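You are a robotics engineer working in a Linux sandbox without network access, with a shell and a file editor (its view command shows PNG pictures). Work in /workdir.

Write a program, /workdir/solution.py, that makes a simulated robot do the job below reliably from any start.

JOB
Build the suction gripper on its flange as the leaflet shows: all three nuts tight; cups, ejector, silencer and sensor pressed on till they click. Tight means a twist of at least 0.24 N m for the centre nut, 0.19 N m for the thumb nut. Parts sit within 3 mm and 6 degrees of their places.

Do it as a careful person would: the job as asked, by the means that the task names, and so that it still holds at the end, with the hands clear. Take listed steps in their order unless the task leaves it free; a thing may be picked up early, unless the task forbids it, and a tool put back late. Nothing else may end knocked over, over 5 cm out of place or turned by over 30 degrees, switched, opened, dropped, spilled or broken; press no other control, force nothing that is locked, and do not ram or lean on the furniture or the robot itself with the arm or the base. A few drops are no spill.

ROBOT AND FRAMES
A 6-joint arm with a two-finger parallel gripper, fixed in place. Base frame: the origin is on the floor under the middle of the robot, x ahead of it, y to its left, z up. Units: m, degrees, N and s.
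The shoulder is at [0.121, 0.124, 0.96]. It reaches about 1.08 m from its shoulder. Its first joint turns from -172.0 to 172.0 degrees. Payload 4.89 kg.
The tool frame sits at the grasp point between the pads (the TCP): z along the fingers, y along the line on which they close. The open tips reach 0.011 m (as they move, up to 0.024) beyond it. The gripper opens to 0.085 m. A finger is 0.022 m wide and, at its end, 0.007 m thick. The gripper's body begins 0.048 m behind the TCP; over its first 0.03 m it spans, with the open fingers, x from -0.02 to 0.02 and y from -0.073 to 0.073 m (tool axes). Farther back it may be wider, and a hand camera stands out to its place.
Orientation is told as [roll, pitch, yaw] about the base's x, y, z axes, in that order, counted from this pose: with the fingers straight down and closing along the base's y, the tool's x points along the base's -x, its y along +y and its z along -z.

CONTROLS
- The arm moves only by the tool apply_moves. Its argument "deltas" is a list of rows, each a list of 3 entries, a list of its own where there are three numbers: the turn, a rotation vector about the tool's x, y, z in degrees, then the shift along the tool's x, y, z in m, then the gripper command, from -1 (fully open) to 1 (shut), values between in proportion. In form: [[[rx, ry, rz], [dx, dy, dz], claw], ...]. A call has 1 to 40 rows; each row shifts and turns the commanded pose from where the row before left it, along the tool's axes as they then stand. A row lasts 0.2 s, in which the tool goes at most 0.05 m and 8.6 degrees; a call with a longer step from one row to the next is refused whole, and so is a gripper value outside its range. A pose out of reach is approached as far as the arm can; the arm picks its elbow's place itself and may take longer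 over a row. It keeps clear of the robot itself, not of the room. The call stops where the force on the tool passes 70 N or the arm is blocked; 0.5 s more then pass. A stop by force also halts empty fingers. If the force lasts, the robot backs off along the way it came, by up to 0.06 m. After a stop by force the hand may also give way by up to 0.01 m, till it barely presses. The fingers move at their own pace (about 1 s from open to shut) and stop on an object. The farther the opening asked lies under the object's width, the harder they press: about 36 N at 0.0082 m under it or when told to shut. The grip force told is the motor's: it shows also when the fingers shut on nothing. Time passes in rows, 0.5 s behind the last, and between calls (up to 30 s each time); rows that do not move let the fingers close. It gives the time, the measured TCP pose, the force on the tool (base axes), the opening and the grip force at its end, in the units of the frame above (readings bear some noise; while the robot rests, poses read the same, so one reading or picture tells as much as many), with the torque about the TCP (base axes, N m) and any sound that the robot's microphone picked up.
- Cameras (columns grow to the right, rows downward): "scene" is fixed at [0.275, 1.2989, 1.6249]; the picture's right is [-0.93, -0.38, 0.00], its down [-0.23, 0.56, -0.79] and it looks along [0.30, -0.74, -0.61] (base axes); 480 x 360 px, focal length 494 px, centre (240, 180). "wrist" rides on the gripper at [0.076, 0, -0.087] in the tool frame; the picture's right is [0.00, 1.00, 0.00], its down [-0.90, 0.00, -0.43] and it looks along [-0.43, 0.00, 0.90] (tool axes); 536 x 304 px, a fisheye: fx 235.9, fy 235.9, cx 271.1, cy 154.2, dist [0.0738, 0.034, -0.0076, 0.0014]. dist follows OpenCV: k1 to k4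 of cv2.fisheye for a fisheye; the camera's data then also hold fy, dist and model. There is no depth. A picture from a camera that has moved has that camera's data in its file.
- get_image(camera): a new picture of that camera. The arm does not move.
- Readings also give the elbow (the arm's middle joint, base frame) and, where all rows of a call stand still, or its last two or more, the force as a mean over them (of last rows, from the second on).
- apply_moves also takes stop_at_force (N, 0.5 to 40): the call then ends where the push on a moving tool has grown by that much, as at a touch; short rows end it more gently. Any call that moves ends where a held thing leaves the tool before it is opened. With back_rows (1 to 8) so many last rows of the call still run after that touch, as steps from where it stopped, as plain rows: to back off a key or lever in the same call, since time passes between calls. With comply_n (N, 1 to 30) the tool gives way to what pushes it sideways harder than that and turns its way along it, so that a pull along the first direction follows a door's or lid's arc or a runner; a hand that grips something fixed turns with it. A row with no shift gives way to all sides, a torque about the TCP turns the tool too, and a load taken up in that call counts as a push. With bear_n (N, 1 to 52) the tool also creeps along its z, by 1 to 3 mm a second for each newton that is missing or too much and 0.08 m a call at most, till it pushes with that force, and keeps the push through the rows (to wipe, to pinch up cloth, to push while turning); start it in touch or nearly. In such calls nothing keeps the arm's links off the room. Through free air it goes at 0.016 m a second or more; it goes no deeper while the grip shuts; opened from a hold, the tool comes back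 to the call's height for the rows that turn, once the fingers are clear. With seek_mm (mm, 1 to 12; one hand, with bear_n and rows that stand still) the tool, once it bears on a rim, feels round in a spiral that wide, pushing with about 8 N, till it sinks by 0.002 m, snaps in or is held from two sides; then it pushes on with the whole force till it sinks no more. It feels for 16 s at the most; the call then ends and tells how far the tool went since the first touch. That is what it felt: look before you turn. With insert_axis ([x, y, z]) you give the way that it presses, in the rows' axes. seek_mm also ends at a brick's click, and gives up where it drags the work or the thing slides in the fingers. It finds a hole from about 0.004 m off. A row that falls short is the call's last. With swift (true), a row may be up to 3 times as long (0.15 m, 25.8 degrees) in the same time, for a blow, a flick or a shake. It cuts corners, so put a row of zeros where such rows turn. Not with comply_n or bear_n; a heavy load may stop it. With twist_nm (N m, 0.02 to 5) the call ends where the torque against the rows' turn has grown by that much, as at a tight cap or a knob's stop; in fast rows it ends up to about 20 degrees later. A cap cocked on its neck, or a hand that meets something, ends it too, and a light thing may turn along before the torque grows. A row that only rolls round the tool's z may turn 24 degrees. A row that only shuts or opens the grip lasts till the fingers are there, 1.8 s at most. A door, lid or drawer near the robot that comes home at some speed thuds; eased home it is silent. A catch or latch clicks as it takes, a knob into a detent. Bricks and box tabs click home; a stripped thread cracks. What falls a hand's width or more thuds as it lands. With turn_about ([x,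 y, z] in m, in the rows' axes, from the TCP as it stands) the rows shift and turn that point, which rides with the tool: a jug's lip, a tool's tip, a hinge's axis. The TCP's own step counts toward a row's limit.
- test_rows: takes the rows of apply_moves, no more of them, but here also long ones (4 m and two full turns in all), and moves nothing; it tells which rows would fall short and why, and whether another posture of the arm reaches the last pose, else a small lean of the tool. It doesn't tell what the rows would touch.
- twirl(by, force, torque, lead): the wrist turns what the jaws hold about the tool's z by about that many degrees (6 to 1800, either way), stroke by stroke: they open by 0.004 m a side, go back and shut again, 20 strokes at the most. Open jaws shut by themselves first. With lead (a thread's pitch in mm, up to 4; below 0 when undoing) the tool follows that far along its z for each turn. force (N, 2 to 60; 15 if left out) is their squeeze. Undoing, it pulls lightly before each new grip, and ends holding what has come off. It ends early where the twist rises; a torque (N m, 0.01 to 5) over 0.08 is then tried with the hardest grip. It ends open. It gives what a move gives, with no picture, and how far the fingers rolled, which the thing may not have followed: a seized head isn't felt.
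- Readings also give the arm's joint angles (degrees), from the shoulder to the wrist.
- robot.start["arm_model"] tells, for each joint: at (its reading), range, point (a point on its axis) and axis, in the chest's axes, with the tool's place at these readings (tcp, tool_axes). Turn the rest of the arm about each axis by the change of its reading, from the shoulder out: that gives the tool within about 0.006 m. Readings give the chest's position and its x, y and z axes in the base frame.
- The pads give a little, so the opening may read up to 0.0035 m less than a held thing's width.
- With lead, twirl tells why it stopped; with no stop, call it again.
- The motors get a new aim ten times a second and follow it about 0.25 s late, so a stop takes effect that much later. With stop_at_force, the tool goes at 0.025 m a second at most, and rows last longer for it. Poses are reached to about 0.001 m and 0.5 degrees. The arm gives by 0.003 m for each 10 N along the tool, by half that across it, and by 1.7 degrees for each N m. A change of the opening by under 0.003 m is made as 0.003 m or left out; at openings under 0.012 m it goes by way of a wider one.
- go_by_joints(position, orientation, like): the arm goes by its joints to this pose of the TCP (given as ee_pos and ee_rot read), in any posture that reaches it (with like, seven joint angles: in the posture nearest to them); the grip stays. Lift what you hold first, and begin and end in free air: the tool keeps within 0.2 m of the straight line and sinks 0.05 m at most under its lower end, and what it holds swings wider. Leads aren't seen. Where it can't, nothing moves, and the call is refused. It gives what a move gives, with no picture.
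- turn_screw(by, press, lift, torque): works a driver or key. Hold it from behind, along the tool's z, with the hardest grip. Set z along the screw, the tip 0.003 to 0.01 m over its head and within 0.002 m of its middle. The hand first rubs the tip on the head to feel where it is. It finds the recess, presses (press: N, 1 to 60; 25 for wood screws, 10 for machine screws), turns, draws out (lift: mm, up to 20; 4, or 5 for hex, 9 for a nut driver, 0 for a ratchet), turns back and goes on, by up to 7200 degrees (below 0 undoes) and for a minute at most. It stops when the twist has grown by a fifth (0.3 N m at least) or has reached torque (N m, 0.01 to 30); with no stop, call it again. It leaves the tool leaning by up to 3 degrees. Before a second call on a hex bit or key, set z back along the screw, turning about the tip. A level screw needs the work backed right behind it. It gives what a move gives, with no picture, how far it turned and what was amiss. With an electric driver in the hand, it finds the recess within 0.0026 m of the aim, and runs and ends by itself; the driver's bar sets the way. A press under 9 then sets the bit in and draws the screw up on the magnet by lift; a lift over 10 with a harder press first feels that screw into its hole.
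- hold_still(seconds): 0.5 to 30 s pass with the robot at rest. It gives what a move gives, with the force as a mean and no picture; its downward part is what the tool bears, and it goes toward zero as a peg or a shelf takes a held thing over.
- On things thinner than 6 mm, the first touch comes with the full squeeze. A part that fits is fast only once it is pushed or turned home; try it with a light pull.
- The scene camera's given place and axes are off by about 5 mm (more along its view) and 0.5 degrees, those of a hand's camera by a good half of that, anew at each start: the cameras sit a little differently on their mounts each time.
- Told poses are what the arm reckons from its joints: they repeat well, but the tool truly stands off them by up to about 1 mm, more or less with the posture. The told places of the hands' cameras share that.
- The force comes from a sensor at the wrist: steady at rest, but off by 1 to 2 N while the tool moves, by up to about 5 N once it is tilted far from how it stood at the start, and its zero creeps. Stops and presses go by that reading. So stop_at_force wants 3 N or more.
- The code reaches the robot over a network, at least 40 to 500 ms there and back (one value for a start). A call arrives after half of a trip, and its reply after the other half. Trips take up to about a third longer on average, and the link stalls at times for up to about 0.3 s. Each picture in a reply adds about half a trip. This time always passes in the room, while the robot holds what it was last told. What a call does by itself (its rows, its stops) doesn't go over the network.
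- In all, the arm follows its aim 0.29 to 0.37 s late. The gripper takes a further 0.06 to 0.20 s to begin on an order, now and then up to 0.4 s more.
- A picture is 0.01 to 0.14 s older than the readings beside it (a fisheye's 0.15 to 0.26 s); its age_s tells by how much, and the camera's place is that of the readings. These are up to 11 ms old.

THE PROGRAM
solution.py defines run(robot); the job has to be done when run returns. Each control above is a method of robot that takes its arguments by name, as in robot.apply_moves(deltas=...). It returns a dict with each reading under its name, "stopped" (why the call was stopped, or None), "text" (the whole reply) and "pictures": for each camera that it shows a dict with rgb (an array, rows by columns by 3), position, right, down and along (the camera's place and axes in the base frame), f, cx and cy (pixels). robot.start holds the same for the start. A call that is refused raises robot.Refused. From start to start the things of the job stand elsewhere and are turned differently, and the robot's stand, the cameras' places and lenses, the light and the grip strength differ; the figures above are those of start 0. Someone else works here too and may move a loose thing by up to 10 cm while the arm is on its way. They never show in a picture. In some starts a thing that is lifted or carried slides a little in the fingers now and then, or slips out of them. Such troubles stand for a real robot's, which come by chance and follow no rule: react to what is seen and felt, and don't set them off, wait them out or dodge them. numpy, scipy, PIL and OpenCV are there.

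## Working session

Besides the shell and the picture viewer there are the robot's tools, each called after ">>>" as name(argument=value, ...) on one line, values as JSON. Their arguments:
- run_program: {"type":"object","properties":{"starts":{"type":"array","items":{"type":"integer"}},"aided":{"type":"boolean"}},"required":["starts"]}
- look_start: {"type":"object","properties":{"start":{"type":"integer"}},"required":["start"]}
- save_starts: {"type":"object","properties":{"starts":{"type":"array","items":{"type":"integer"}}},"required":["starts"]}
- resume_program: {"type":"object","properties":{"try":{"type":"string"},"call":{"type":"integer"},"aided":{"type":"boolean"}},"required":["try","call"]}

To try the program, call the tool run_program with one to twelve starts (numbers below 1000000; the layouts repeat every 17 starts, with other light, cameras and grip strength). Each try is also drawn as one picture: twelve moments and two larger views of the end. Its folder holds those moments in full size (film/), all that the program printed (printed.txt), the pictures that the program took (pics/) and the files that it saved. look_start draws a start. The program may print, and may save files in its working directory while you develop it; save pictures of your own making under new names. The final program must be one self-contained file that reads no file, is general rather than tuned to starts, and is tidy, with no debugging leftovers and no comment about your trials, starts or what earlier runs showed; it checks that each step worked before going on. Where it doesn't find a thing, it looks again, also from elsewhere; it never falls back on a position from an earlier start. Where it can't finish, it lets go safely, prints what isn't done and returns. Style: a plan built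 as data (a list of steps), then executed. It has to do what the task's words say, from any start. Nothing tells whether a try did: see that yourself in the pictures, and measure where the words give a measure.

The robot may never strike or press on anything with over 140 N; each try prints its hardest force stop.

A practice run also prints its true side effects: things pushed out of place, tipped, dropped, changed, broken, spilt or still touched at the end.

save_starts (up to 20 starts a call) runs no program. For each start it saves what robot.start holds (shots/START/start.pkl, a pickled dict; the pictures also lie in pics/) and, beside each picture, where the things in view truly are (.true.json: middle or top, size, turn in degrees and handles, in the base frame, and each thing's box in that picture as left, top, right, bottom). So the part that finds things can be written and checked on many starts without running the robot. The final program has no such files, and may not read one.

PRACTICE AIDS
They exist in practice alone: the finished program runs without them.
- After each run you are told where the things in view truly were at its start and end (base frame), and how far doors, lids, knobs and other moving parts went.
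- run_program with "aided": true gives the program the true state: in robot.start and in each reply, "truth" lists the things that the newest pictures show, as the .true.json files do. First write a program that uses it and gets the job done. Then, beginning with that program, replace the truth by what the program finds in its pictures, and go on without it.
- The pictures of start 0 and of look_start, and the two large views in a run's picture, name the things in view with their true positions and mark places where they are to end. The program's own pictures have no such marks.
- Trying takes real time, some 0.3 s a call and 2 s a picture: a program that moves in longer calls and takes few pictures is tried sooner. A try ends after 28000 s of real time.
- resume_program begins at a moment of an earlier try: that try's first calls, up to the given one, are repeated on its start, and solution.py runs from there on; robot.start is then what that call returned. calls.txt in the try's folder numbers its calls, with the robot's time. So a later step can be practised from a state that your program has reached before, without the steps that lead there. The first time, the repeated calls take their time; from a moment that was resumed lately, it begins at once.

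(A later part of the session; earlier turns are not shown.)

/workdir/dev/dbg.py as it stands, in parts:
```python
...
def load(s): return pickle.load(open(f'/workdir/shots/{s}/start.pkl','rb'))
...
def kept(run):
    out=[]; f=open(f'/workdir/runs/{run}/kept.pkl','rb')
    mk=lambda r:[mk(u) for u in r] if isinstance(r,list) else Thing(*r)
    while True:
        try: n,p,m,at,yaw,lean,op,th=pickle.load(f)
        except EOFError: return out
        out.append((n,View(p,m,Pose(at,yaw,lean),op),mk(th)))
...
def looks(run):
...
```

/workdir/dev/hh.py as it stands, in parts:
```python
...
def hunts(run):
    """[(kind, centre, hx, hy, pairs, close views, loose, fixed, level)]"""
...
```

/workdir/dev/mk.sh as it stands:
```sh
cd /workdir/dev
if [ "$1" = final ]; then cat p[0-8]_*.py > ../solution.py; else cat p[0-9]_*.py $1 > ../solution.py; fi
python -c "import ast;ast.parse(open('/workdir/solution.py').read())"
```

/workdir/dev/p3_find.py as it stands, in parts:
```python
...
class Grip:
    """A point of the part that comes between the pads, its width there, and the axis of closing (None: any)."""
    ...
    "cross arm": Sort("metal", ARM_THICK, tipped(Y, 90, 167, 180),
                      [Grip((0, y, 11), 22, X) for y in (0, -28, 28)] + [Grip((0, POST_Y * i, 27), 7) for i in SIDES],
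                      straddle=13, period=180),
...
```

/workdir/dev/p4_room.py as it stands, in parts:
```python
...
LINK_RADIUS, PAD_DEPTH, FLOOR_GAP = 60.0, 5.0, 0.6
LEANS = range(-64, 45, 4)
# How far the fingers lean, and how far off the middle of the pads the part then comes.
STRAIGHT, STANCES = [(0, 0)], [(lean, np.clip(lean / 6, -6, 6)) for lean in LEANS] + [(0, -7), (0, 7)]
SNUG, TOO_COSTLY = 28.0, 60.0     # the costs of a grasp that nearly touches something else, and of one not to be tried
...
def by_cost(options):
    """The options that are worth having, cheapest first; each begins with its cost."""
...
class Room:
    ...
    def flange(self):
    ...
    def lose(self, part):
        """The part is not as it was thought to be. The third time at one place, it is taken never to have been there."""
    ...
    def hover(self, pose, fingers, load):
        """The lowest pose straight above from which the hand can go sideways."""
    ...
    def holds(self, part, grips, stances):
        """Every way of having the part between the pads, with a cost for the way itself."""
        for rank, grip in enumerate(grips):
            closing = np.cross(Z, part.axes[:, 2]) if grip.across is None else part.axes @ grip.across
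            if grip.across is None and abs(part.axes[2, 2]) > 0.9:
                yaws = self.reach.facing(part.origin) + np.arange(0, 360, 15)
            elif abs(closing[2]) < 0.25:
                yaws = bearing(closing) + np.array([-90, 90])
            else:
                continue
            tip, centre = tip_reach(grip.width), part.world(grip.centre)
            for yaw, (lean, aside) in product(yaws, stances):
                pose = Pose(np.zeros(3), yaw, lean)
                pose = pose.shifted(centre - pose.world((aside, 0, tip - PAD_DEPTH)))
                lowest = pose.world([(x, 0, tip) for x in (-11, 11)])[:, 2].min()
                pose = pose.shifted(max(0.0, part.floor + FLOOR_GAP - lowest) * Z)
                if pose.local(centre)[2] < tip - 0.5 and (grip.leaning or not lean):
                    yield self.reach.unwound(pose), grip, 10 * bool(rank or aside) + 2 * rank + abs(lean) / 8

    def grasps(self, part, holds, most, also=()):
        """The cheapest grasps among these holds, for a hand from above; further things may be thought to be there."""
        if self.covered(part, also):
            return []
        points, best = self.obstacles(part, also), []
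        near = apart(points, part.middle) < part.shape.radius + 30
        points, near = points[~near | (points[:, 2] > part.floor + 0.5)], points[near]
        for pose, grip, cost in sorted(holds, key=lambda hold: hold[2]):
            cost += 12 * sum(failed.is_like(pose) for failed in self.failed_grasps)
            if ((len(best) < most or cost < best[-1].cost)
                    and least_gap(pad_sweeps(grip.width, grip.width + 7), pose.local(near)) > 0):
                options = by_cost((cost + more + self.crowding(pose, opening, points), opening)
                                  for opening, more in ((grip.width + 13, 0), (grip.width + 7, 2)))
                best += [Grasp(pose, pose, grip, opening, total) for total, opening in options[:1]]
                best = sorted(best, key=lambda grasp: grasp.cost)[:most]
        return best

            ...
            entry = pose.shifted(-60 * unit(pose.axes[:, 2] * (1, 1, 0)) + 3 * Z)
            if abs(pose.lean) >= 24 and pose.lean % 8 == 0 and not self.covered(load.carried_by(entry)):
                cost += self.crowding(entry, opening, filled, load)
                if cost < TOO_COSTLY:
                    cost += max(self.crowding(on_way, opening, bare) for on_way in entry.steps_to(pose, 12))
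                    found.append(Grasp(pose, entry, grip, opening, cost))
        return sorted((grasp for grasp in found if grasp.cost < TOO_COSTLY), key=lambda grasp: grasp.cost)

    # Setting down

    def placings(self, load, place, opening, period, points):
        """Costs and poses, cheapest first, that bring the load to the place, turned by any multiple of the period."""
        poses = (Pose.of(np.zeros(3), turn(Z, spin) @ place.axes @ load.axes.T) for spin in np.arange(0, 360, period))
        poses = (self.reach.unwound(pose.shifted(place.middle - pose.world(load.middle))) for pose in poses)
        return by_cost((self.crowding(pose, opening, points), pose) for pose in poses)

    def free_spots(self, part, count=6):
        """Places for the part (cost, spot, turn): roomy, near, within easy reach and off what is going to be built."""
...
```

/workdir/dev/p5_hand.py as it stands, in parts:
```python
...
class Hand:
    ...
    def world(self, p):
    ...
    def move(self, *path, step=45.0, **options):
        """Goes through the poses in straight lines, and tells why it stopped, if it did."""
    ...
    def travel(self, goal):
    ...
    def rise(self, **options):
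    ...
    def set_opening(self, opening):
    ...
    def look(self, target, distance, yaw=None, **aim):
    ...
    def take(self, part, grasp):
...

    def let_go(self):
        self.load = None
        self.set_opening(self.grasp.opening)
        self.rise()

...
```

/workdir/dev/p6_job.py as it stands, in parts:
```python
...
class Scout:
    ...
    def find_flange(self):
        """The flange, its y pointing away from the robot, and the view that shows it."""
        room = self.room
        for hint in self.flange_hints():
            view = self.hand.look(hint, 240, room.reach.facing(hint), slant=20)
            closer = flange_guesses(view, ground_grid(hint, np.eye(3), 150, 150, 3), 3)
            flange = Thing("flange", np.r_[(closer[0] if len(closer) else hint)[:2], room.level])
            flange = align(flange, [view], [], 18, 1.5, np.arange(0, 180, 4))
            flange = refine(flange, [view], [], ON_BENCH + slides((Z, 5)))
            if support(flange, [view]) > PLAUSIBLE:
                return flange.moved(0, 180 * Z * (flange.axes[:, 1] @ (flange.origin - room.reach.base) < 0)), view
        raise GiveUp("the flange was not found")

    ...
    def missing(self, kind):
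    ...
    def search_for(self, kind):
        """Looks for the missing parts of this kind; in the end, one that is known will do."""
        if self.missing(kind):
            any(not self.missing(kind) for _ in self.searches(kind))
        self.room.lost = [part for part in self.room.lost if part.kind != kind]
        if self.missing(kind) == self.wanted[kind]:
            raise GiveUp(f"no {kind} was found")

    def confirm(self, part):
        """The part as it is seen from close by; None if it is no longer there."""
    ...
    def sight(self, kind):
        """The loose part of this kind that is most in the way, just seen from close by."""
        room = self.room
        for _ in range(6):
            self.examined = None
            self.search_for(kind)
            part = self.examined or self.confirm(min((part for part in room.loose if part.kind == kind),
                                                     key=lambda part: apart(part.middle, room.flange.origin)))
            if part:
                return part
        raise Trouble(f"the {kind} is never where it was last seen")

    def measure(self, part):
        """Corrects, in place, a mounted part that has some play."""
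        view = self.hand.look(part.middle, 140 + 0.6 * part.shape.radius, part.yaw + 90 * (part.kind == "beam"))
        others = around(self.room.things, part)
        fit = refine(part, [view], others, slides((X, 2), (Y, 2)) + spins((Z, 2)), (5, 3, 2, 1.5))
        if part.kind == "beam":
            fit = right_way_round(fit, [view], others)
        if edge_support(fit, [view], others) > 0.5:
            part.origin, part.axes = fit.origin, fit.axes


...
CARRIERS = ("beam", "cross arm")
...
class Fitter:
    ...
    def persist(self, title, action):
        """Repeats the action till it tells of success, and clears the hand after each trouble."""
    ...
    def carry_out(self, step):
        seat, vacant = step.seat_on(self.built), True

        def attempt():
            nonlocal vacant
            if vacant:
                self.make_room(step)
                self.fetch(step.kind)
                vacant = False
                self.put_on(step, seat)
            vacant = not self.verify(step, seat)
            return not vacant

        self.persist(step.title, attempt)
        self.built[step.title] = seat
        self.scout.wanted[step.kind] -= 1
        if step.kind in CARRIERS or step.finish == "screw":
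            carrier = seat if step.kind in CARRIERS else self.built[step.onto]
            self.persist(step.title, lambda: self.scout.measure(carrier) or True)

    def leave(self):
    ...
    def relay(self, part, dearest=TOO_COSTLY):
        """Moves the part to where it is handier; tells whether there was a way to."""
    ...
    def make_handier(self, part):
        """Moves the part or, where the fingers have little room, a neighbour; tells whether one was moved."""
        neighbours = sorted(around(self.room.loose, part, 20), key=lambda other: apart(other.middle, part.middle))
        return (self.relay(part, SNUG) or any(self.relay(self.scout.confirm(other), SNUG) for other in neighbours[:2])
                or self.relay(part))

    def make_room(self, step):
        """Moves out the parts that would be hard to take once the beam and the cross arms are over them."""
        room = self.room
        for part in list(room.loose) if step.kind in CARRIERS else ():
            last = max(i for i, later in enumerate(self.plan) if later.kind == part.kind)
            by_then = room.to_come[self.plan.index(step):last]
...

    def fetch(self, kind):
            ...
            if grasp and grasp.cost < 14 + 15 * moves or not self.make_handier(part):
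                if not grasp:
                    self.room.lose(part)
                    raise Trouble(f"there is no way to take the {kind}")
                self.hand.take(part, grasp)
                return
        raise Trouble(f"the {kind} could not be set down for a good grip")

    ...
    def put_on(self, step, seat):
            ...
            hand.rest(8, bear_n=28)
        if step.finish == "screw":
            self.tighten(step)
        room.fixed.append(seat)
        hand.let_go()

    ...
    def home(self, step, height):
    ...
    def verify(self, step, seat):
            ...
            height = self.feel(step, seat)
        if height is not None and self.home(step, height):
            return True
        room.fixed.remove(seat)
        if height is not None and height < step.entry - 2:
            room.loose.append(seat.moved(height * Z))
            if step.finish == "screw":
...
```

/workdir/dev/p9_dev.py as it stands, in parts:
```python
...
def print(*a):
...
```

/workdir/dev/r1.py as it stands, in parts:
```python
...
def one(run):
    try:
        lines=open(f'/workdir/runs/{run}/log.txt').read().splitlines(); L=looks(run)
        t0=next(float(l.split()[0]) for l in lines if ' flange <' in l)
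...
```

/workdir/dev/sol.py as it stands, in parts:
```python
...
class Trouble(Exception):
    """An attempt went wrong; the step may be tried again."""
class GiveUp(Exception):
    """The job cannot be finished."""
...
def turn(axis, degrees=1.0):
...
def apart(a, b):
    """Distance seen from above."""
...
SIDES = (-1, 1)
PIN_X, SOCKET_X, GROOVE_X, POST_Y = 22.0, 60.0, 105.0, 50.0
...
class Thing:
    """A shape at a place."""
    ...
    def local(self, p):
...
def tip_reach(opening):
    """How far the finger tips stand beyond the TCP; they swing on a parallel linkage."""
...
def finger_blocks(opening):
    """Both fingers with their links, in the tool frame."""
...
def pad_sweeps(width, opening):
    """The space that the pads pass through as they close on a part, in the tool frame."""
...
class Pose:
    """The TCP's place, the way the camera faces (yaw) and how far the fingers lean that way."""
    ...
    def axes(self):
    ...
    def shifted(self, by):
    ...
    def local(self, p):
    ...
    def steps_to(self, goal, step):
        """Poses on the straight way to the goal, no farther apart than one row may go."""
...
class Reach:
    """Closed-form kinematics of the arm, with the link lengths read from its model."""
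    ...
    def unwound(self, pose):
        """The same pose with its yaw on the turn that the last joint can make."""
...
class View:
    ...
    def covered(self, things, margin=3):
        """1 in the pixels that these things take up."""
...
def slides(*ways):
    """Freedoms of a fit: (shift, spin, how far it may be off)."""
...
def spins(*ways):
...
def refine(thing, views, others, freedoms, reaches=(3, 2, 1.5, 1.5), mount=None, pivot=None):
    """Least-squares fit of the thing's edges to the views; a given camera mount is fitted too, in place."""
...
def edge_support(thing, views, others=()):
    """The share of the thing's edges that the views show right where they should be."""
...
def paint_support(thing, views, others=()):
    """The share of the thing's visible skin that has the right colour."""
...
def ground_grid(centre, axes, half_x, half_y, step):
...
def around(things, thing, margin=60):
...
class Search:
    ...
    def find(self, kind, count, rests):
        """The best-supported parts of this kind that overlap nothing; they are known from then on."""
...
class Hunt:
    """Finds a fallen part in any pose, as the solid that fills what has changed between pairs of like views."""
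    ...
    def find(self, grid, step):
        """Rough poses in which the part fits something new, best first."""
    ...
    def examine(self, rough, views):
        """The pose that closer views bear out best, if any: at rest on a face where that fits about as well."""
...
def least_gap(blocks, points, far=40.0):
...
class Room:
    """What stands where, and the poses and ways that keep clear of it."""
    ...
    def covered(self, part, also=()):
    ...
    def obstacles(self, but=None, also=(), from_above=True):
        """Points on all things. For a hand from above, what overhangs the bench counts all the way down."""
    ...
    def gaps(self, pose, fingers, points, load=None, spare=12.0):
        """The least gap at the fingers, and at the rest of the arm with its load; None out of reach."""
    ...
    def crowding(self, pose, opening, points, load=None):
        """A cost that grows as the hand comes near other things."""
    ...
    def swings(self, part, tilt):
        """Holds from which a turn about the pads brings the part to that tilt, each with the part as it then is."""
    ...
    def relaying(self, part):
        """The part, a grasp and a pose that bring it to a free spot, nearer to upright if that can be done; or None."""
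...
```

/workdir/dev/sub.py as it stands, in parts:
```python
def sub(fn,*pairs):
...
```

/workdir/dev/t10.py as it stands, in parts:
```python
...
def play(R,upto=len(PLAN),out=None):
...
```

View /workdir/tmp/a.png

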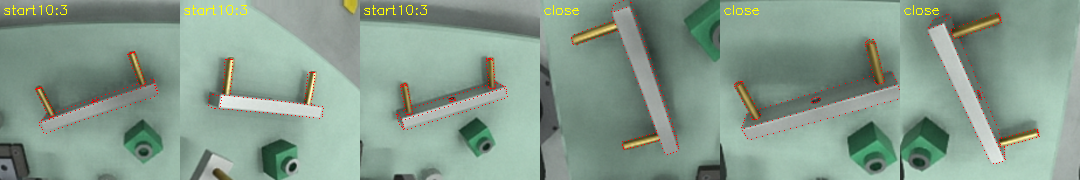

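```bash
cd /workdir; ls runs | tr '\n' ' '; echo; ls runs/009_* | head -20; for d in runs/00[5-9]_* runs/01[01]_*; do echo -n "$(basename $d): $(cat $d/calls.txt 2>/dev/null| wc -l)c,$(cat $d/printed.txt 2>/dev/null | grep -ci -E 'slip|left the tool') ; "; done
```

```text
002_start1 003_start0 004_start7 005_start0 005_start4 005_start5 006_start10 006_start11 006_start12 006_start13 006_start15 006_start4 006_start6 006_start9 007_start1 007_start11 007_start14 007_start16 007_start2 007_start3 007_start7 007_start8 008_start1 008_start7 009_start17 009_start21 009_start22 009_start24 009_start25 009_start27 009_start29 009_start32 010_start25 010_start32 011_start18 011_start19 011_start20 011_start25 012_start1 012_start2 012_start3 012_start4 013_start100 013_start101 013_start102 013_start103 013_start104 013_start105 013_start106 013_start107 013_start108 013_start109 013_start110 013_start111 014_start2 014_start4 015_start1 015_start2 015_start3 015_start4 016_start2 016_start3 016_start4 016_start5 016_start6 016_start7 017_start2 017_start3 017_start5 017_start6 017_start8 017_start9 018_start0 018_start10 018_start11 018_start12 
runs/009_start17:
calls.txt
film
film.png
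kept.pkl
log.txt
pics
printed.txt
solution.py

runs/009_start21:
calls.txt
film
film.png
kept.pkl
log.txt
pics
printed.txt
solution.py

005_start0: 31c,0 ; 005_start4: 31c,0 ; 005_start5: 31c,0 ; 006_start10: 33c,0 ; 006_start11: 33c,0 ; 006_start12: 33c,0 ; 006_start13: 33c,0 ; 006_start15: 33c,0 ; 006_start4: 33c,0 ; 006_start6: 33c,0 ; 006_start9: 33c,0 ; 007_start1: 47c,0 ; 007_start11: 47c,0 ; 007_start14: 47c,0 ; 007_start16: 47c,0 ; 007_start2: 47c,0 ; 007_start3: 47c,0 ; 007_start7: 47c,0 ; 007_start8: 47c,0 ; 008_start1: 416c,0 ; 008_start7: 77c,0 ; 009_start17: 548c,0 ; 009_start21: 505c,0 ; 009_start22: 495c,0 ; 009_start24: 588c,0 ; 009_start25: 80c,0 ; 009_start27: 542c,0 ; 009_start29: 528c,0 ; 009_start32: 514c,0 ; 010_start25: 547c,0 ; 010_start32: 460c,0 ; 011_start18: 427c,0 ; 011_start19: 419c,0 ; 011_start20: 455c,0 ; 011_start25: 456c,0 ; 
```

```bash
cd /workdir/dev; cat h8.py; python -c "
from hh import *
for r in ('018_start11','018_start12'):
  H=hunts(r)
  for i,h in enumerate(H): print(r,i,h[0],h[1], h[7][0].local(h[1]).round())
"
```

```text
from hh import *
for a in sys.argv[1:]:
    run,i=a.split(':'); st=int(run.split('start')[1])
    kind,c,hx,hy,pairs,close,loose,fixed,lv=hunts(run)[int(i)]
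    h=Hunt(kind,pairs,fixed,loose,lv); ps=h.find(ground_grid(c,fixed[0].axes,min(hx,200),min(hy,200),3.5),3.5); print([(q.middle.round(),q.tilt,round(h.score(q),2)) for q in ps]); p=h.examine(ps[0],close) or ps[0]
    room=Room(Reach(load(st%17))); room.level=lv; room.fixed=fixed; room.loose=loose+[p]; room.clutter=looks(run)[16][4]
    t=time.time(); w=room.relaying(p)
    print(a,p.tilt,w and (w[0].tilt,w[1].grip.centre,round(w[1].cost),w[1].pose.lean,w[1].opening,w[2].lean),round(time.time()-t))
018_start11 0 centre nut [590.3 159.1 739.5] [126.   6.  -0.]
018_start11 1 centre nut [644.1 284.9 739.5] [ 0. 60. -0.]
018_start11 2 cross arm [584.9 391.9 739.5] [-107.    1.   -0.]
018_start11 3 cross arm [566.2 487.9 739.5] [-203.  -18.   -0.]
018_start11 4 sleeve [466.4 585.9 739.5] [-301. -118.   -0.]
018_start11 5 cup [532.6 389.6 739.5] [-105.  -52.   -0.]
018_start11 6 cup [540.4 428.4 739.5] [-143.  -44.   -0.]
018_start11 7 cup [540.3 428.3 739.5] [-143.  -44.   -0.]
018_start11 8 cup [540.4 428.3 739.5] [-143.  -44.   -0.]
018_start11 9 cup [540.3 428.3 739.5] [-143.  -44.   -0.]
018_start11 10 cup [540.5 428.4 739.5] [-143.  -44.   -0.]
018_start11 11 cup [540.3 428.2 739.5] [-143.  -44.   -0.]
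018_start11 12 cup [540.3 428.1 739.5] [-143.  -44.   -0.]
018_start12 0 thumb nut [637.1 181.4 740. ] [104.   3.  -0.]
018_start12 1 sleeve [582.6 387.5 740. ] [-102.  -52.   -0.]
018_start12 2 sleeve [585.2 177.5 740. ] [108. -49.  -0.]
018_start12 3 sleeve [579.2 201.7 740. ] [ 84. -55.  -0.]
018_start12 4 sleeve [579.4 201.6 740. ] [ 84. -55.  -0.]
018_start12 5 sleeve [579.4 201.5 740. ] [ 84. -55.  -0.]
018_start12 6 sleeve [579.4 201.5 740. ] [ 84. -55.  -0.]
018_start12 7 sleeve [579.6 201.7 740. ] [ 84. -55.  -0.]
018_start12 8 sleeve [579.3 201.6 740. ] [ 84. -55.  -0.]
```

```bash
cd /workdir/dev; cat > c1.py <<'E'
from hh import *
import pickle
out={}
for a in ['018_start11:6','018_start12:3','018_start10:3']:
    run,i=a.split(':'); st=int(run.split('start')[1])
    kind,c,hx,hy,pairs,close,loose,fixed,lv=hunts(run)[int(i)]
    h=Hunt(kind,pairs,fixed,loose,lv); ps=h.find(ground_grid(c,fixed[0].axes,min(hx,200),min(hy,200),3.5),3.5); p=h.examine(ps[0],close) or ps[0]
    raw=lambda t:(t.kind,t.origin,t.axes)
    out[a]=(st,raw(p),[raw(t) for t in loose],[raw(t) for t in fixed],looks(run)[16][4],lv)
pickle.dump(out,open('/workdir/tmp/cases.pkl','wb'))
E
python c1.py; cat > c2.py <<'E'
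from dbg import *
def case(a):
    st,p,loose,fixed,cl,lv=pickle.load(open('/workdir/tmp/cases.pkl','rb'))[a]
    p=Thing(*p); room=Room(Reach(load(st%17))); room.level=lv; room.fixed=[Thing(*t) for t in fixed]; room.loose=[Thing(*t) for t in loose]+[p]; room.clutter=cl
    return room,p
if __name__=='__main__':
  for a in ['018_start11:6','018_start12:3','018_start10:3']:
    room,p=case(a); F=room.flange
    print(a,F.local(p.middle).round(),(F.axes.T@p.axes[:,2]).round(2),room.covered(p))
    pts=room.obstacles(p); bare=room.obstacles(p,from_above=False)
    for tilt in {0,p.tilt}:
        L=[]
        for pose,grip,cost,sw in room.swings(p,tilt):
            g=room.gaps(pose,finger_blocks(round(grip.width+7)),pts); g2=room.gaps(pose,finger_blocks(round(grip.width+7)),bare)
            own=least_gap(finger_blocks(round(grip.width+7)),pose.local(p.points))
            L.append((round(cost+room.crowding(pose,grip.width+7,pts)) if g and room.crowding(pose,grip.width+7,pts)<1e9 else 999,round(pose.yaw-F.yaw),round(pose.lean),grip.centre,g and np.round(g),g2 and np.round(g2),round(own,1)))
        for l in sorted(L,key=lambda l:l[0])[:6]: print('  ',tilt,l)
    w=room.relaying(p); print(w and (w[1].grip.centre,round(w[1].cost),w[1].pose.lean,w[2].lean))
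E
python c2.py
```

```text
018_start11:6 [-143.  -44.   12.] [-0.36  0.91  0.22] False
   0 (216, 111, -40, (0, 0, 18), array([-14.,  -8.]), array([-14.,  -8.]), np.float64(5.2))
   0 (219, 111, -36, (0, 0, 18), array([-14.,  -8.]), array([-14.,  -8.]), np.float64(5.2))
   0 (223, 111, -60, (0, 0, 18), array([-12., -10.]), array([-12., -10.]), np.float64(5.2))
   0 (231, 111, -44, (0, 0, 18), array([-14., -10.]), array([-14., -10.]), np.float64(5.2))
   0 (233, 111, -48, (0, 0, 18), array([-13., -11.]), array([-13., -11.]), np.float64(5.2))
   0 (235, 111, -52, (0, 0, 18), array([-14., -11.]), array([-14., -11.]), np.float64(5.2))
   78 (175, 111, 0, (0, 0, 18), array([-14.,  -4.]), array([-14.,  -4.]), np.float64(5.2))
   78 (184, 111, 0, (0, 0, 18), array([-14.,  -4.]), array([-14.,  -4.]), np.float64(5.2))
   78 (191, 111, -4, (0, 0, 18), array([-14.,  -5.]), array([-14.,  -5.]), np.float64(5.2))
   78 (194, 111, 44, (0, 0, 18), array([-14.,  -4.]), array([-14.,  -4.]), np.float64(5.2))
   78 (199, 111, -8, (0, 0, 18), array([-14.,  -6.]), array([-14.,  -6.]), np.float64(5.2))
   78 (199, 111, 4, (0, 0, 18), array([-14.,  -6.]), array([-14.,  -6.]), np.float64(5.2))
None
018_start12:3 [ 84. -55.   8.] [0.96 0.26 0.  ] True
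   0 (211, 15, -56, (0, 0, 15), array([-14.,  -7.]), array([-14.,  -7.]), np.float64(3.5))
   0 (211, 15, -52, (0, 0, 15), array([-14.,  -7.]), array([-14.,  -7.]), np.float64(3.5))
   0 (220, 15, -48, (0, 0, 15), array([-14.,  -8.]), array([-14.,  -8.]), np.float64(3.5))
   0 (234, 15, -60, (0, 0, 15), array([-12., -12.]), array([-12., -12.]), np.float64(3.5))
   0 (241, 195, 44, (0, 0, 15), array([-14., -11.]), array([-14., -11.]), np.float64(3.5))
   0 (269, 195, 40, (0, 0, 15), array([-15., -15.]), array([-15., -15.]), np.float64(3.5))
   90 (69, 15, 20, (0, 0, 15), array([-4.,  5.]), array([-4.,  5.]), np.float64(3.5))
   90 (69, 195, -20, (0, 0, 15), array([-4.,  5.]), array([-4.,  5.]), np.float64(3.5))
   90 (77, 15, 16, (0, 0, 15), array([-5.,  4.]), array([-5.,  4.]), np.float64(3.5))
   90 (77, 195, -16, (0, 0, 15), array([-5.,  4.]), array([-5.,  4.]), np.float64(3.5))
   90 (85, 15, 12, (0, 0, 15), array([-5.,  3.]), array([-5.,  3.]), np.float64(3.5))
   90 (85, 195, -12, (0, 0, 15), array([-5.,  3.]), array([-5.,  3.]), np.float64(3.5))
None
018_start10:3 [-159. -138.   11.] [ 0.33 -0.94  0.  ] False
   0 (20, 109, 28, (0, -50.0, 27), array([13., 23.]), array([13., 23.]), np.float64(-0.7))
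   0 (21, 109, 32, (0, -50.0, 27), array([12., 15.]), array([12., 15.]), np.float64(-0.3))
   0 (22, 109, 28, (0, 50.0, 27), array([32., 24.]), array([32., 24.]), np.float64(-0.7))
   0 (23, 109, 32, (0, 50.0, 27), array([29., 15.]), array([29., 15.]), np.float64(-0.3))
   0 (27, 109, 36, (0, -50.0, 27), array([10.,  6.]), array([10.,  6.]), np.float64(-1.2))
   0 (28, 109, 36, (0, 50.0, 27), array([26.,  6.]), array([26.,  6.]), np.float64(-1.2))
   90 (16, 109, 0, (0, -50.0, 27), array([24., 40.]), array([24., 40.]), np.float64(3.9))
   90 (16, 109, 0, (0, -50.0, 27), array([18., 40.]), array([18., 40.]), np.float64(3.9))
   90 (16, 109, 0, (0, -50.0, 27), array([29., 40.]), array([29., 40.]), np.float64(-3.0))
   90 (17, 109, -8, (0, -50.0, 27), array([27., 40.]), array([27., 40.]), np.float64(3.9))
   90 (17, 109, -4, (0, -50.0, 27), array([25., 40.]), array([25., 40.]), np.float64(3.9))
   90 (17, 109, 4, (0, -50.0, 27), array([22., 40.]), array([22., 40.]), np.float64(3.1))
((0, -50.0, 27), 21, 32, -57.99999999999999)
```

```bash
cd /workdir; grep -c SIDE runs/*/log.txt | grep -v ":0"; grep -h -E "set_down" runs/011_*/log.txt runs/010_*/log.txt | cut -c1-80; grep -n "entry" dev/p[4-6]*.py | grep -v "step.entry"; cat dev/sub.py dev/names.py
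```

```text
runs/011_start20/log.txt:1
174   set_down sleeve <P [504.9,265.8,774.1] y11 L0>
204   set_down sleeve <P [634.9,525.8,774.1] y35 L0>
170   set_down thumb nut <P [596.1,465.,768.3] y34 L0>
1024   set_down sleeve <P [615.5,544.6,773.7] y36 L4>
147   set_down ejector <P [564.8,63.7,771.] y-1 L0>
176   set_down sleeve <P [655.1,493.6,773.6] y23 L0>
198   set_down sleeve <P [505.1,493.8,773.6] y30 L0>
485   set_down cup <P [638.6,62.8,775.8] y-13 L-24>
148   set_down cross arm <P [715.7,414.,770.] y16 L0>
173   set_down cup <P [445.6,194.1,776.4] y14 L0>
196   set_down sleeve <P [435.6,384.2,774.2] y35 L0>
223   set_down beam <P [775.6,318.6,766.8] y60 L0>
154   set_down cross arm <P [715.7,413.9,770.] y16 L0>
180   set_down cup <P [445.5,194.2,776.4] y14 L0>
203   set_down sleeve <P [435.7,384.3,774.2] y35 L0>
228   set_down beam <P [725.1,175.3,766.8] y75 L0>
994   set_down sleeve <P [435.,294.,774.4] y21 L0>
1397   set_down sensor <P [585.4,452.6,779.9] y-4 L-62>
147   set_down ejector <P [655.3,65.3,771.5] y-13 L0>
172   set_down thumb nut <P [505.5,315.4,768.7] y24 L0>
195   set_down sleeve <P [485.5,485.4,774.1] y37 L0>
498   set_down cross arm <P [610.8,479.6,786.2] y45 L12>
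1199   set_down sensor <P [681.3,-3.4,794.1] y-18 L24>
dev/p4_room.py:32:    """The hand comes down at the entry; that is beside the pose where something overhangs the part."""
dev/p4_room.py:34:    entry: Pose
dev/p4_room.py:221:            entry = pose.shifted(-60 * unit(pose.axes[:, 2] * (1, 1, 0)) + 3 * Z)
dev/p4_room.py:222:            if abs(pose.lean) >= 24 and pose.lean % 8 == 0 and not self.covered(load.carried_by(entry)):
dev/p4_room.py:223:                cost += self.crowding(entry, opening, filled, load)
dev/p4_room.py:225:                    cost += max(self.crowding(on_way, opening, bare) for on_way in entry.steps_to(pose, 12))
dev/p4_room.py:226:                    found.append(Grasp(pose, entry, grip, opening, cost))
dev/p5_hand.py:147:        self.travel(self.hover(grasp.entry))
dev/p5_hand.py:149:        way = [grasp.pose] if grasp.entry is grasp.pose else [grasp.entry, grasp.pose]
dev/p5_hand.py:153:            self.move(replace(grasp.entry, at=np.r_[grasp.entry.at[:2], self.at[2] + 3]), step=10)
dev/p5_hand.py:162:            self.move(grasp.entry, step=10)
dev/p5_hand.py:175:        if grasp.entry is not grasp.pose:
dev/p5_hand.py:176:            self.move(grasp.pose.shifted(3 * Z), grasp.entry, step=5, stop_at_force=8)
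dev/p5_hand.py:202:        self.set_down(puts[0][1] if puts else self.grasp.entry)
dev/p6_job.py:12:    entry: float            # the height over its seat at which it first meets its mate
def sub(fn,*pairs):
    s=open(fn).read()
    for a,b in pairs:
        assert s.count(a)>=1,(fn,a)
        s=s.replace(a,b)
    open(fn,'w').write(s)
import ast,builtins,sys,symtable
src=open('/workdir/solution.py').read(); top=symtable.symtable(src,'s','exec')
defined={s.get_name() for s in top.get_symbols() if s.is_assigned() or s.is_imported() or s.is_namespace()}
used=set()
def walk(t):
    for s in t.get_symbols():
        if s.is_referenced() and (s.is_global() or t is top): used.add(s.get_name())
    for c in t.get_children(): walk(c)
walk(top)
print('undefined',used-defined-set(dir(builtins))); print('unused',defined-used)
tree=ast.parse(src); attrs={n.attr for n in ast.walk(tree) if isinstance(n,ast.Attribute)}
meths={n.name for c in ast.walk(tree) if isinstance(c,ast.ClassDef) for n in c.body if isinstance(n,ast.FunctionDef)}
print('unused methods',meths-attrs); print('long',[i+1 for i,l in enumerate(src.splitlines()) if len(l)>120])
```

```bash
cd /workdir; grep -h measure runs/01[0-8]*/log.txt | wc -l; grep "measure.*\[0.,0.,0.\]" runs/0*/log.txt; grep -B6 -A3 SIDE runs/011_start20/log.txt | cut -c1-150; cd dev; cat > m1.py <<'E'
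from dbg import *
import re
for run in sorted(os.listdir('/workdir/runs')):
    if run<'010' or not os.path.exists(f'/workdir/runs/{run}/log.txt'): continue
    ms=[(float(l.split()[0]),'beam' if 'beam' in l else 'cross arm') for l in open(f'/workdir/runs/{run}/log.txt') if ' measure ' in l]
    if not ms: continue
    try: L=looks(run)
    except Exception as e: continue
    out=[]
    for t,k in ms:
        l=min(L,key=lambda l:abs(l[0]-t)); v=l[1]
        p=min((x for x in l[3] if x.kind==k),key=lambda x:np.linalg.norm(x.middle-v.eye)); o=around(l[2]+l[3],p)
        f=refine(p,[v],o,slides((X,2),(Y,2))+spins((Z,2)),(5,3,2,1.5))
        out.append(f'{edge_support(f,[v],o):.2f}/{paint_support(f,[v],o):.2f}')
    print(run,*out)
E
python m1.py
```

```text
77
runs/018_start0/log.txt:685   measure cross arm [0.,0.,0.] 0.00
415     twirl [0.1,-0.1,-1.9] w 50.50 F [0.2,-0.4,-0.2] 900.00 
453     twirl [-0.2,0.1,-0.5] w 50.50 F [0.4,-0.1,1.] 241.00 the twist at the wrist rose to
461   feel centre nut 0.20 
464   measure beam [0.3,-0.2,0.] 0.39
464 STEP left cross arm
467   confirm cup <cup [601.1,153.1,739.4] t0> [0.6,-0.2,0.] 0.58
480   grip cup <G L-24 c15 SIDE> w 24.30 off [-0.4,-0.1,0.2]
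485   set_down cup <P [638.6,62.8,775.8] y-13 L-24>
498   confirm cross arm <cross arm [769.9,324.5,739.4] t0> [0.3,0.2,0.] 0.83
505   grip cross arm <G L0 c0> w 22.00 off [-0.3,0.1,-0.1]
010_start25 0.81/0.83 0.79/0.83 0.78/0.71 0.87/0.77 0.75/0.84 0.84/0.72
010_start32 0.83/0.92 0.81/0.89 0.83/0.71 0.90/0.96 0.80/0.95 0.88/0.95
011_start18 0.84/0.92 0.82/0.90 0.86/0.94 0.91/0.94 0.86/0.95 0.89/0.94
011_start19 0.81/0.89 0.80/0.86 0.71/0.84 0.84/0.95 0.68/0.94 0.81/0.93
011_start20 0.87/0.89 0.84/0.87 0.80/0.70 0.90/0.80 0.78/0.69 0.88/0.76
011_start25 0.88/0.83 0.85/0.81 0.79/0.74 0.88/0.76 0.74/0.72 0.86/0.76
012_start1 0.87/0.88 0.85/0.86 0.83/0.87 0.92/0.89 0.82/0.91 0.90/0.89
015_start1 0.87/0.87
016_start4 0.80/0.88
016_start7 0.85/0.91
017_start2 0.82/0.90
017_start5 0.84/0.88
017_start6 0.85/0.92
017_start8 0.85/0.92
017_start9 0.84/0.90
018_start0 0.85/0.90 0.81/0.88 0.81/0.95 0.18/0.01
018_start10 0.84/0.91 0.82/0.91 0.81/0.77
018_start11 0.86/0.91 0.85/0.88 0.83/0.96 0.92/0.95 0.81/0.95 0.90/0.95
018_start12 0.83/0.92 0.82/0.90 0.77/0.94 0.88/0.94 0.75/0.93 0.84/0.93
```

```bash
cd /workdir/dev; cat > e1.py <<'E'
from sub import sub
sub('p3_find.py',("[Grip((0, POST_Y * i, 27), 7) for i in SIDES]","[Grip((0, POST_Y * i, 31), 7) for i in SIDES]"))
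sub('p4_room.py',
("""            if ((len(best) < most or cost < best[-1].cost)
                    and least_gap(pad_sweeps(grip.width, grip.width + 7), pose.local(near)) > 0):
""","""            if ((len(best) < most or cost < best[-1].cost)
                    and least_gap(pad_sweeps(grip.width, grip.width + 7), pose.local(near)) > 0):
"""),
("""                if pose.local(centre)[2] < tip - 0.5 and (grip.leaning or not lean):
""","""                if (pose.local(centre)[2] < tip - 0.5 and (grip.leaning or not lean)
                        and (not rank or least_gap(finger_blocks(grip.width + 7), pose.local(points)) > 2)):
"""),
("""        for rank, grip in enumerate(grips):
""","""        points = part.points
        for rank, grip in enumerate(grips):
"""),
("""    # Setting down
""","""    def shoves(self, part):
        \"\"\"Costs and ways on which the shut finger tips come in behind the part and push it toward more room.\"\"\"
        filled, bare = self.obstacles(), self.obstacles(part, from_above=False)
        solid, plan = KDTree(bare[bare[:, 2] > part.floor + 0.5]), KDTree(filled[:, :2])
        for heading in range(0, 360, 30):
            way = turn(Z, heading) @ X
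            if min(solid.query(part.points + far * way)[0].min() for far in (10, 25, 40, SHOVE)) < 2:
                continue
            cramped = max(0, 40 - plan.query((part.points + SHOVE * way)[:, :2])[0].min()) / 2
            for side, lean in product((-90, 0, 90), (0, 30, 56)):
                pose = Pose(np.zeros(3), heading + side, lean)
                tips = pose.world([(x, y, tip_reach(0)) for x, y in product((-11, 11), (-7, 7))])
                start = self.reach.unwound(pose.shifted(
                    np.r_[(part.middle - tips.mean(0))[:2], part.floor + 2 - tips[:, 2].min()]))
                while least_gap(finger_blocks(0), start.local(part.points)) < 4:
                    start = start.shifted(-2 * way)
                entry, end = start.shifted(-75 * pose.axes[:, 2]), start.shifted((SHOVE + 4) * way)
                cost = cramped + self.crowding(entry, 0, filled)
                if cost < TOO_COSTLY:
                    path = entry.steps_to(start, 15) + start.steps_to(end, 15)
                    yield cost + max(self.crowding(on_way, 0, bare) for on_way in path), entry, start, end

    # Setting down
"""),
("LEANS = range(-64, 45, 4)\n","LEANS = range(-64, 45, 4)\nSHOVE = 55.0\n"))
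sub('p5_hand.py',
("""    def let_go(self):
""","""    def shove(self, entry, start, end):
        \"\"\"Pushes with the shut finger tips, and comes back the same way.\"\"\"
        self.set_opening(0)
        self.travel(self.hover(entry))
        if not self.move(entry, start, step=8, stop_at_force=6):
            self.move(end, step=4, stop_at_force=8)
            self.move(start, step=10)
        self.move(entry, step=10)
        self.rise()

    def let_go(self):
"""))
sub('p6_job.py',
("""        self.room.lost = [part for part in self.room.lost if part.kind != kind]
        if self.missing(kind) == self.wanted[kind]:
            raise GiveUp(f"no {kind} was found")
""","""        self.room.lost = [part for part in self.room.lost if part.kind != kind]
"""),
("""        \"\"\"Looks for the missing parts of this kind; in the end, one that is known will do.\"\"\"
""","""        \"\"\"Searches till no part of this kind is missing, or till there is nowhere left to look.\"\"\"
"""),
("""            self.search_for(kind)
            part = self.examined or""","""            self.search_for(kind)
            if self.missing(kind) == self.wanted[kind]:
                raise GiveUp(f"no {kind} was found")
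            part = self.examined or"""),
("""        \"\"\"Corrects, in place, a mounted part that has some play.\"\"\"
""","""        \"\"\"Corrects, in place, a mounted part that has some play; tells whether it was seen there.\"\"\"
"""),
("""        if edge_support(fit, [view], others) > 0.5:
            part.origin, part.axes = fit.origin, fit.axes
""","""        seen = edge_support(fit, [view], others) > 0.45
        if seen:
            part.origin, part.axes = fit.origin, fit.axes
        return seen
"""),
("""        if step.kind in CARRIERS or step.finish == "screw":
            carrier = seat if step.kind in CARRIERS else self.built[step.onto]
            self.persist(step.title, lambda: self.scout.measure(carrier) or True)
""","""        if step.finish == "screw":
            self.persist(step.title, lambda: self.scout.measure(self.built[step.onto]) or True)
"""),
("""        neighbours = sorted(around(self.room.loose, part, 20), key=lambda other: apart(other.middle, part.middle))
        return (self.relay(part, SNUG) or any(self.relay(self.scout.confirm(other), SNUG) for other in neighbours[:2])
                or self.relay(part))
""","""        gaps = {other: cdist(other.points, part.points).min() for other in around(self.room.loose, part)}
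        neighbours = sorted((other for other in gaps if gaps[other] < 25), key=gaps.get)
        return (self.relay(part, SNUG) or any(self.relay(self.scout.confirm(other), SNUG) for other in neighbours[:2])
                or self.relay(part))

    def dislodge(self, part):
        \"\"\"Pushes a part that cannot be taken out of its corner; it has to be found anew.\"\"\"
        shoves = by_cost(self.room.shoves(part))
        try:
            if not shoves:
                raise Trouble(f"there is no way to take the {part.kind}")
            self.hand.shove(*shoves[0][1:])
        finally:
            self.room.lose(part)
"""),
("""        room = self.room
        for part in list(room.loose) if step.kind in CARRIERS else ():
""","""        room = self.room
        for kind in {part.kind for part in room.lost} - {step.kind}:
            self.scout.search_for(kind)
        for part in list(room.loose) if step.kind in CARRIERS else ():
"""),
("""        \"\"\"Moves out the parts that would be hard to take once the beam and the cross arms are over them.\"\"\"
""","""        \"\"\"Finds what was lost, and moves out the parts that would be hard to take under the beam or a cross arm.\"\"\"
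"""),
("""                if not grasp:
                    self.room.lose(part)
                    raise Trouble(f"there is no way to take the {kind}")
                self.hand.take(part, grasp)
                return
""","""                if grasp:
                    self.hand.take(part, grasp)
                    return
                self.dislodge(part)
"""),
("""        if height is not None and self.home(step, height):
            return True
""","""        if height is not None and self.home(step, height):
            if step.kind not in CARRIERS or self.scout.measure(seat):
                return True
            height = None
"""))
E
python e1.py; cat > c3.py <<'E'
from c2 import *
for a in ['018_start11:6','018_start12:3','018_start10:3']:
    room,p=case(a); F=room.flange
    t=time.time(); w=room.relaying(p); print(a,w and (w[1].grip.centre,round(w[1].cost),w[1].pose.lean,w[2].lean),time.time()-t)
    t=time.time(); S=sorted(room.shoves(p),key=lambda o:o[0])
    for c,e,s,en in S[:4]: print('  ',round(c,1),F.local(s.world((0,0,24))).round(),F.local(en.world((0,0,24))).round(),round(s.yaw-F.yaw),s.lean)
    print(len(S),time.time()-t)
E
python c3.py
```

```text
018_start11:6 None 0.7417821884155273
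   9.5 [-128.  -70.    8.] [-158.  -19.    8.] 30 30
   10.9 [-143.  -12.    8.] [-143.  -71.    8.] 0 30
   14.5 [-116.  -60.    8.] [-167.  -30.    8.] 60 30
   16.6 [-159.  -16.    8.] [-130.  -67.    8.] 30 30
66 2.9793663024902344
018_start12:3 None 1.2976765632629395
   59.7 [ 56. -55.   8.] [115. -55.   8.] 90 30
   60.5 [ 60. -41.   8.] [111. -71.   8.] 60 30
   97.4 [ 60. -69.   8.] [111. -40.   8.] 120 30
   155.7 [ 62. -68.   8.] [113. -39.   8.] 30 30
29 1.4602222442626953
018_start10:3 ((0, -50.0, 31), 21, 32, -57.99999999999999) 1.4350199699401855
   20.5 [-90. -98.   8.] [-141. -127.    8.] 120 30
   20.6 [-133. -138.    2.] [-192. -138.    2.] 90 0
   21.3 [-143. -138.    8.] [-202. -138.    8.] 90 30
   22.1 [-131. -138.    2.] [-190. -138.    2.] 180 0
12 0.8106372356414795
```

```bash
cd /workdir/dev; python - <<'E'
from sub import sub
sub('p4_room.py',("product((-90, 0, 90), (0, 30, 56))","product((-90, 90, 180), (30, 0, -30, -45, -60))"))
E
python c3.py
```

```text
018_start11:6 None 0.7448954582214355
   8.6 [-128.  -70.   10.] [-158.  -19.   10.] 210 -45
   8.7 [-143.  -14.   10.] [-143.  -73.   10.] 180 -45
   8.8 [-128.  -70.    8.] [-158.  -19.    8.] 210 -30
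   8.9 [-143.  -12.    8.] [-143.  -71.    8.] 180 -30
118 5.155008792877197
018_start12:3 None 1.3196921348571777
   49.7 [ 72. -76.  12.] [102. -25.  12.] -30 -60
   58.2 [ 62. -68.  10.] [113. -39.  10.] -60 -45
   59.7 [ 56. -55.   8.] [115. -55.   8.] 90 30
   60.5 [ 60. -41.   8.] [111. -71.   8.] 60 30
52 2.69136381149292
018_start10:3 ((0, -50.0, 31), 21, 32, -57.99999999999999) 1.4439928531646729
   20.5 [-90. -98.   8.] [-141. -127.    8.] 120 30
   20.6 [-133. -138.    2.] [-192. -138.    2.] 90 0
   21.3 [-143. -138.    8.] [-202. -138.    8.] 90 30
   22.9 [-143. -138.    8.] [-202. -138.    8.] 270 -30
19 1.3037846088409424
```

```bash
cd /workdir/dev; python - <<'E'
from sub import sub
sub('p4_room.py',("""        for heading in range(0, 360, 30):
            way = turn(Z, heading) @ X
            if min(solid.query(part.points + far * way)[0].min() for far in (10, 25, 40, SHOVE)) < 2:
                continue
""","""        for heading in self.flange.yaw + np.arange(0, 360, 22.5):
            way = turn(Z, heading) @ X
            now, *later = (solid.query(part.points + far * way)[0].min() for far in np.linspace(0, SHOVE, 6))
            if min(later) < min(2.5, 0.7 * now):
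                continue
"""))
E
python c3.py; python - <<'E'
from c2 import *
room,p=case('018_start12:3'); F=room.flange
bare=room.obstacles(p,from_above=False); filled=room.obstacles()
for c,e,s,en in room.shoves(p):
    d=F.axes.T@(en.at-s.at)
    if d[1]<-50 and s.lean<-40: print(round(c),d.round(),round(s.yaw-F.yaw),s.lean,[np.round(room.gaps(q,finger_blocks(0),pts) or 0).tolist() for q,pts in ((e,filled),(s,bare),(en,bare))])
E
```

```text
018_start11:6 None 0.748939037322998
   8.2 [-132.  -72.   10.] [-154.  -17.   10.] 202 -45
   8.4 [-132.  -72.    8.] [-154.  -17.    8.] 202 -30
   8.7 [-143.  -14.   10.] [-143.  -73.   10.] 180 -45
   9.0 [-143.  -12.    8.] [-143.  -71.    8.] 180 -30
149 6.5725319385528564
018_start12:3 None 1.3527390956878662
   35.3 [ 95. -29.  12.] [ 72. -84.  12.] -22 -60
   58.6 [ 58. -44.   8.] [113. -67.   8.] 67 30
   59.8 [ 56. -55.   8.] [115. -55.   8.] 90 30
   60.8 [ 58. -44.   8.] [113. -67.   8.] 247 -30
100 5.324900388717651
018_start10:3 ((0, -50.0, 31), 21, 32, -57.99999999999999) 1.5010173320770264
   20.2 [-231. -167.    8.] [-176. -145.    8.] 112 -30
   20.3 [-229. -167.    2.] [-175. -144.    2.] 112 0
   20.6 [-133. -138.    2.] [-192. -138.    2.] 90 0
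   20.7 [ -87. -108.    8.] [-141. -130.    8.] 112 30
42 2.692521572113037
95 [-23. -55.   0.] -22 -45 [[18.0, 40.0], [-6.0, 10.0], [0.0, 10.0]]
35 [-23. -55.   0.] -22 -60 [[27.0, 40.0], [3.0, 4.0], [10.0, 9.0]]
338 [ -0. -59.   0.] 180 -45 [[-2.0, 11.0], [-14.0, -24.0], [3.0, 5.0]]
135 [ -0. -59.   0.] 0 -45 [[14.0, 40.0], [-14.0, 4.0], [-4.0, 10.0]]
176 [ -0. -59.   0.] 0 -60 [[20.0, 40.0], [-6.0, -12.0], [8.0, 9.0]]
323 [ 23. -55.   0.] 202 -45 [[19.0, 2.0], [-16.0, -20.0], [13.0, 14.0]]
272 [ 23. -55.   0.] 22 -45 [[0.0, 40.0], [-16.0, -13.0], [-7.0, -2.0]]
247 [ 23. -55.   0.] 22 -60 [[2.0, 36.0], [-16.0, -12.0], [-1.0, -12.0]]
352 [ 23. -55.   0.] 112 -45 [[-3.0, 31.0], [-16.0, -20.0], [-16.0, -23.0]]
```

```bash
cd /workdir; sh dev/mk.sh; python dev/names.py
```

```text
undefined set()
unused {'SLEEVE_HEIGHT', 'BEAM_STUD_TOP', 'PIN_DEPTH', 'NEST_TOP', 'run', '_', 'GROOVE_FLOOR', 'PIN_X', 'POST_TOP', 'POST_Y'}
unused methods {'__init__'}
long [996, 1119, 1373, 2090, 2093, 2097, 2106, 2107, 2111, 2113, 2115]
```

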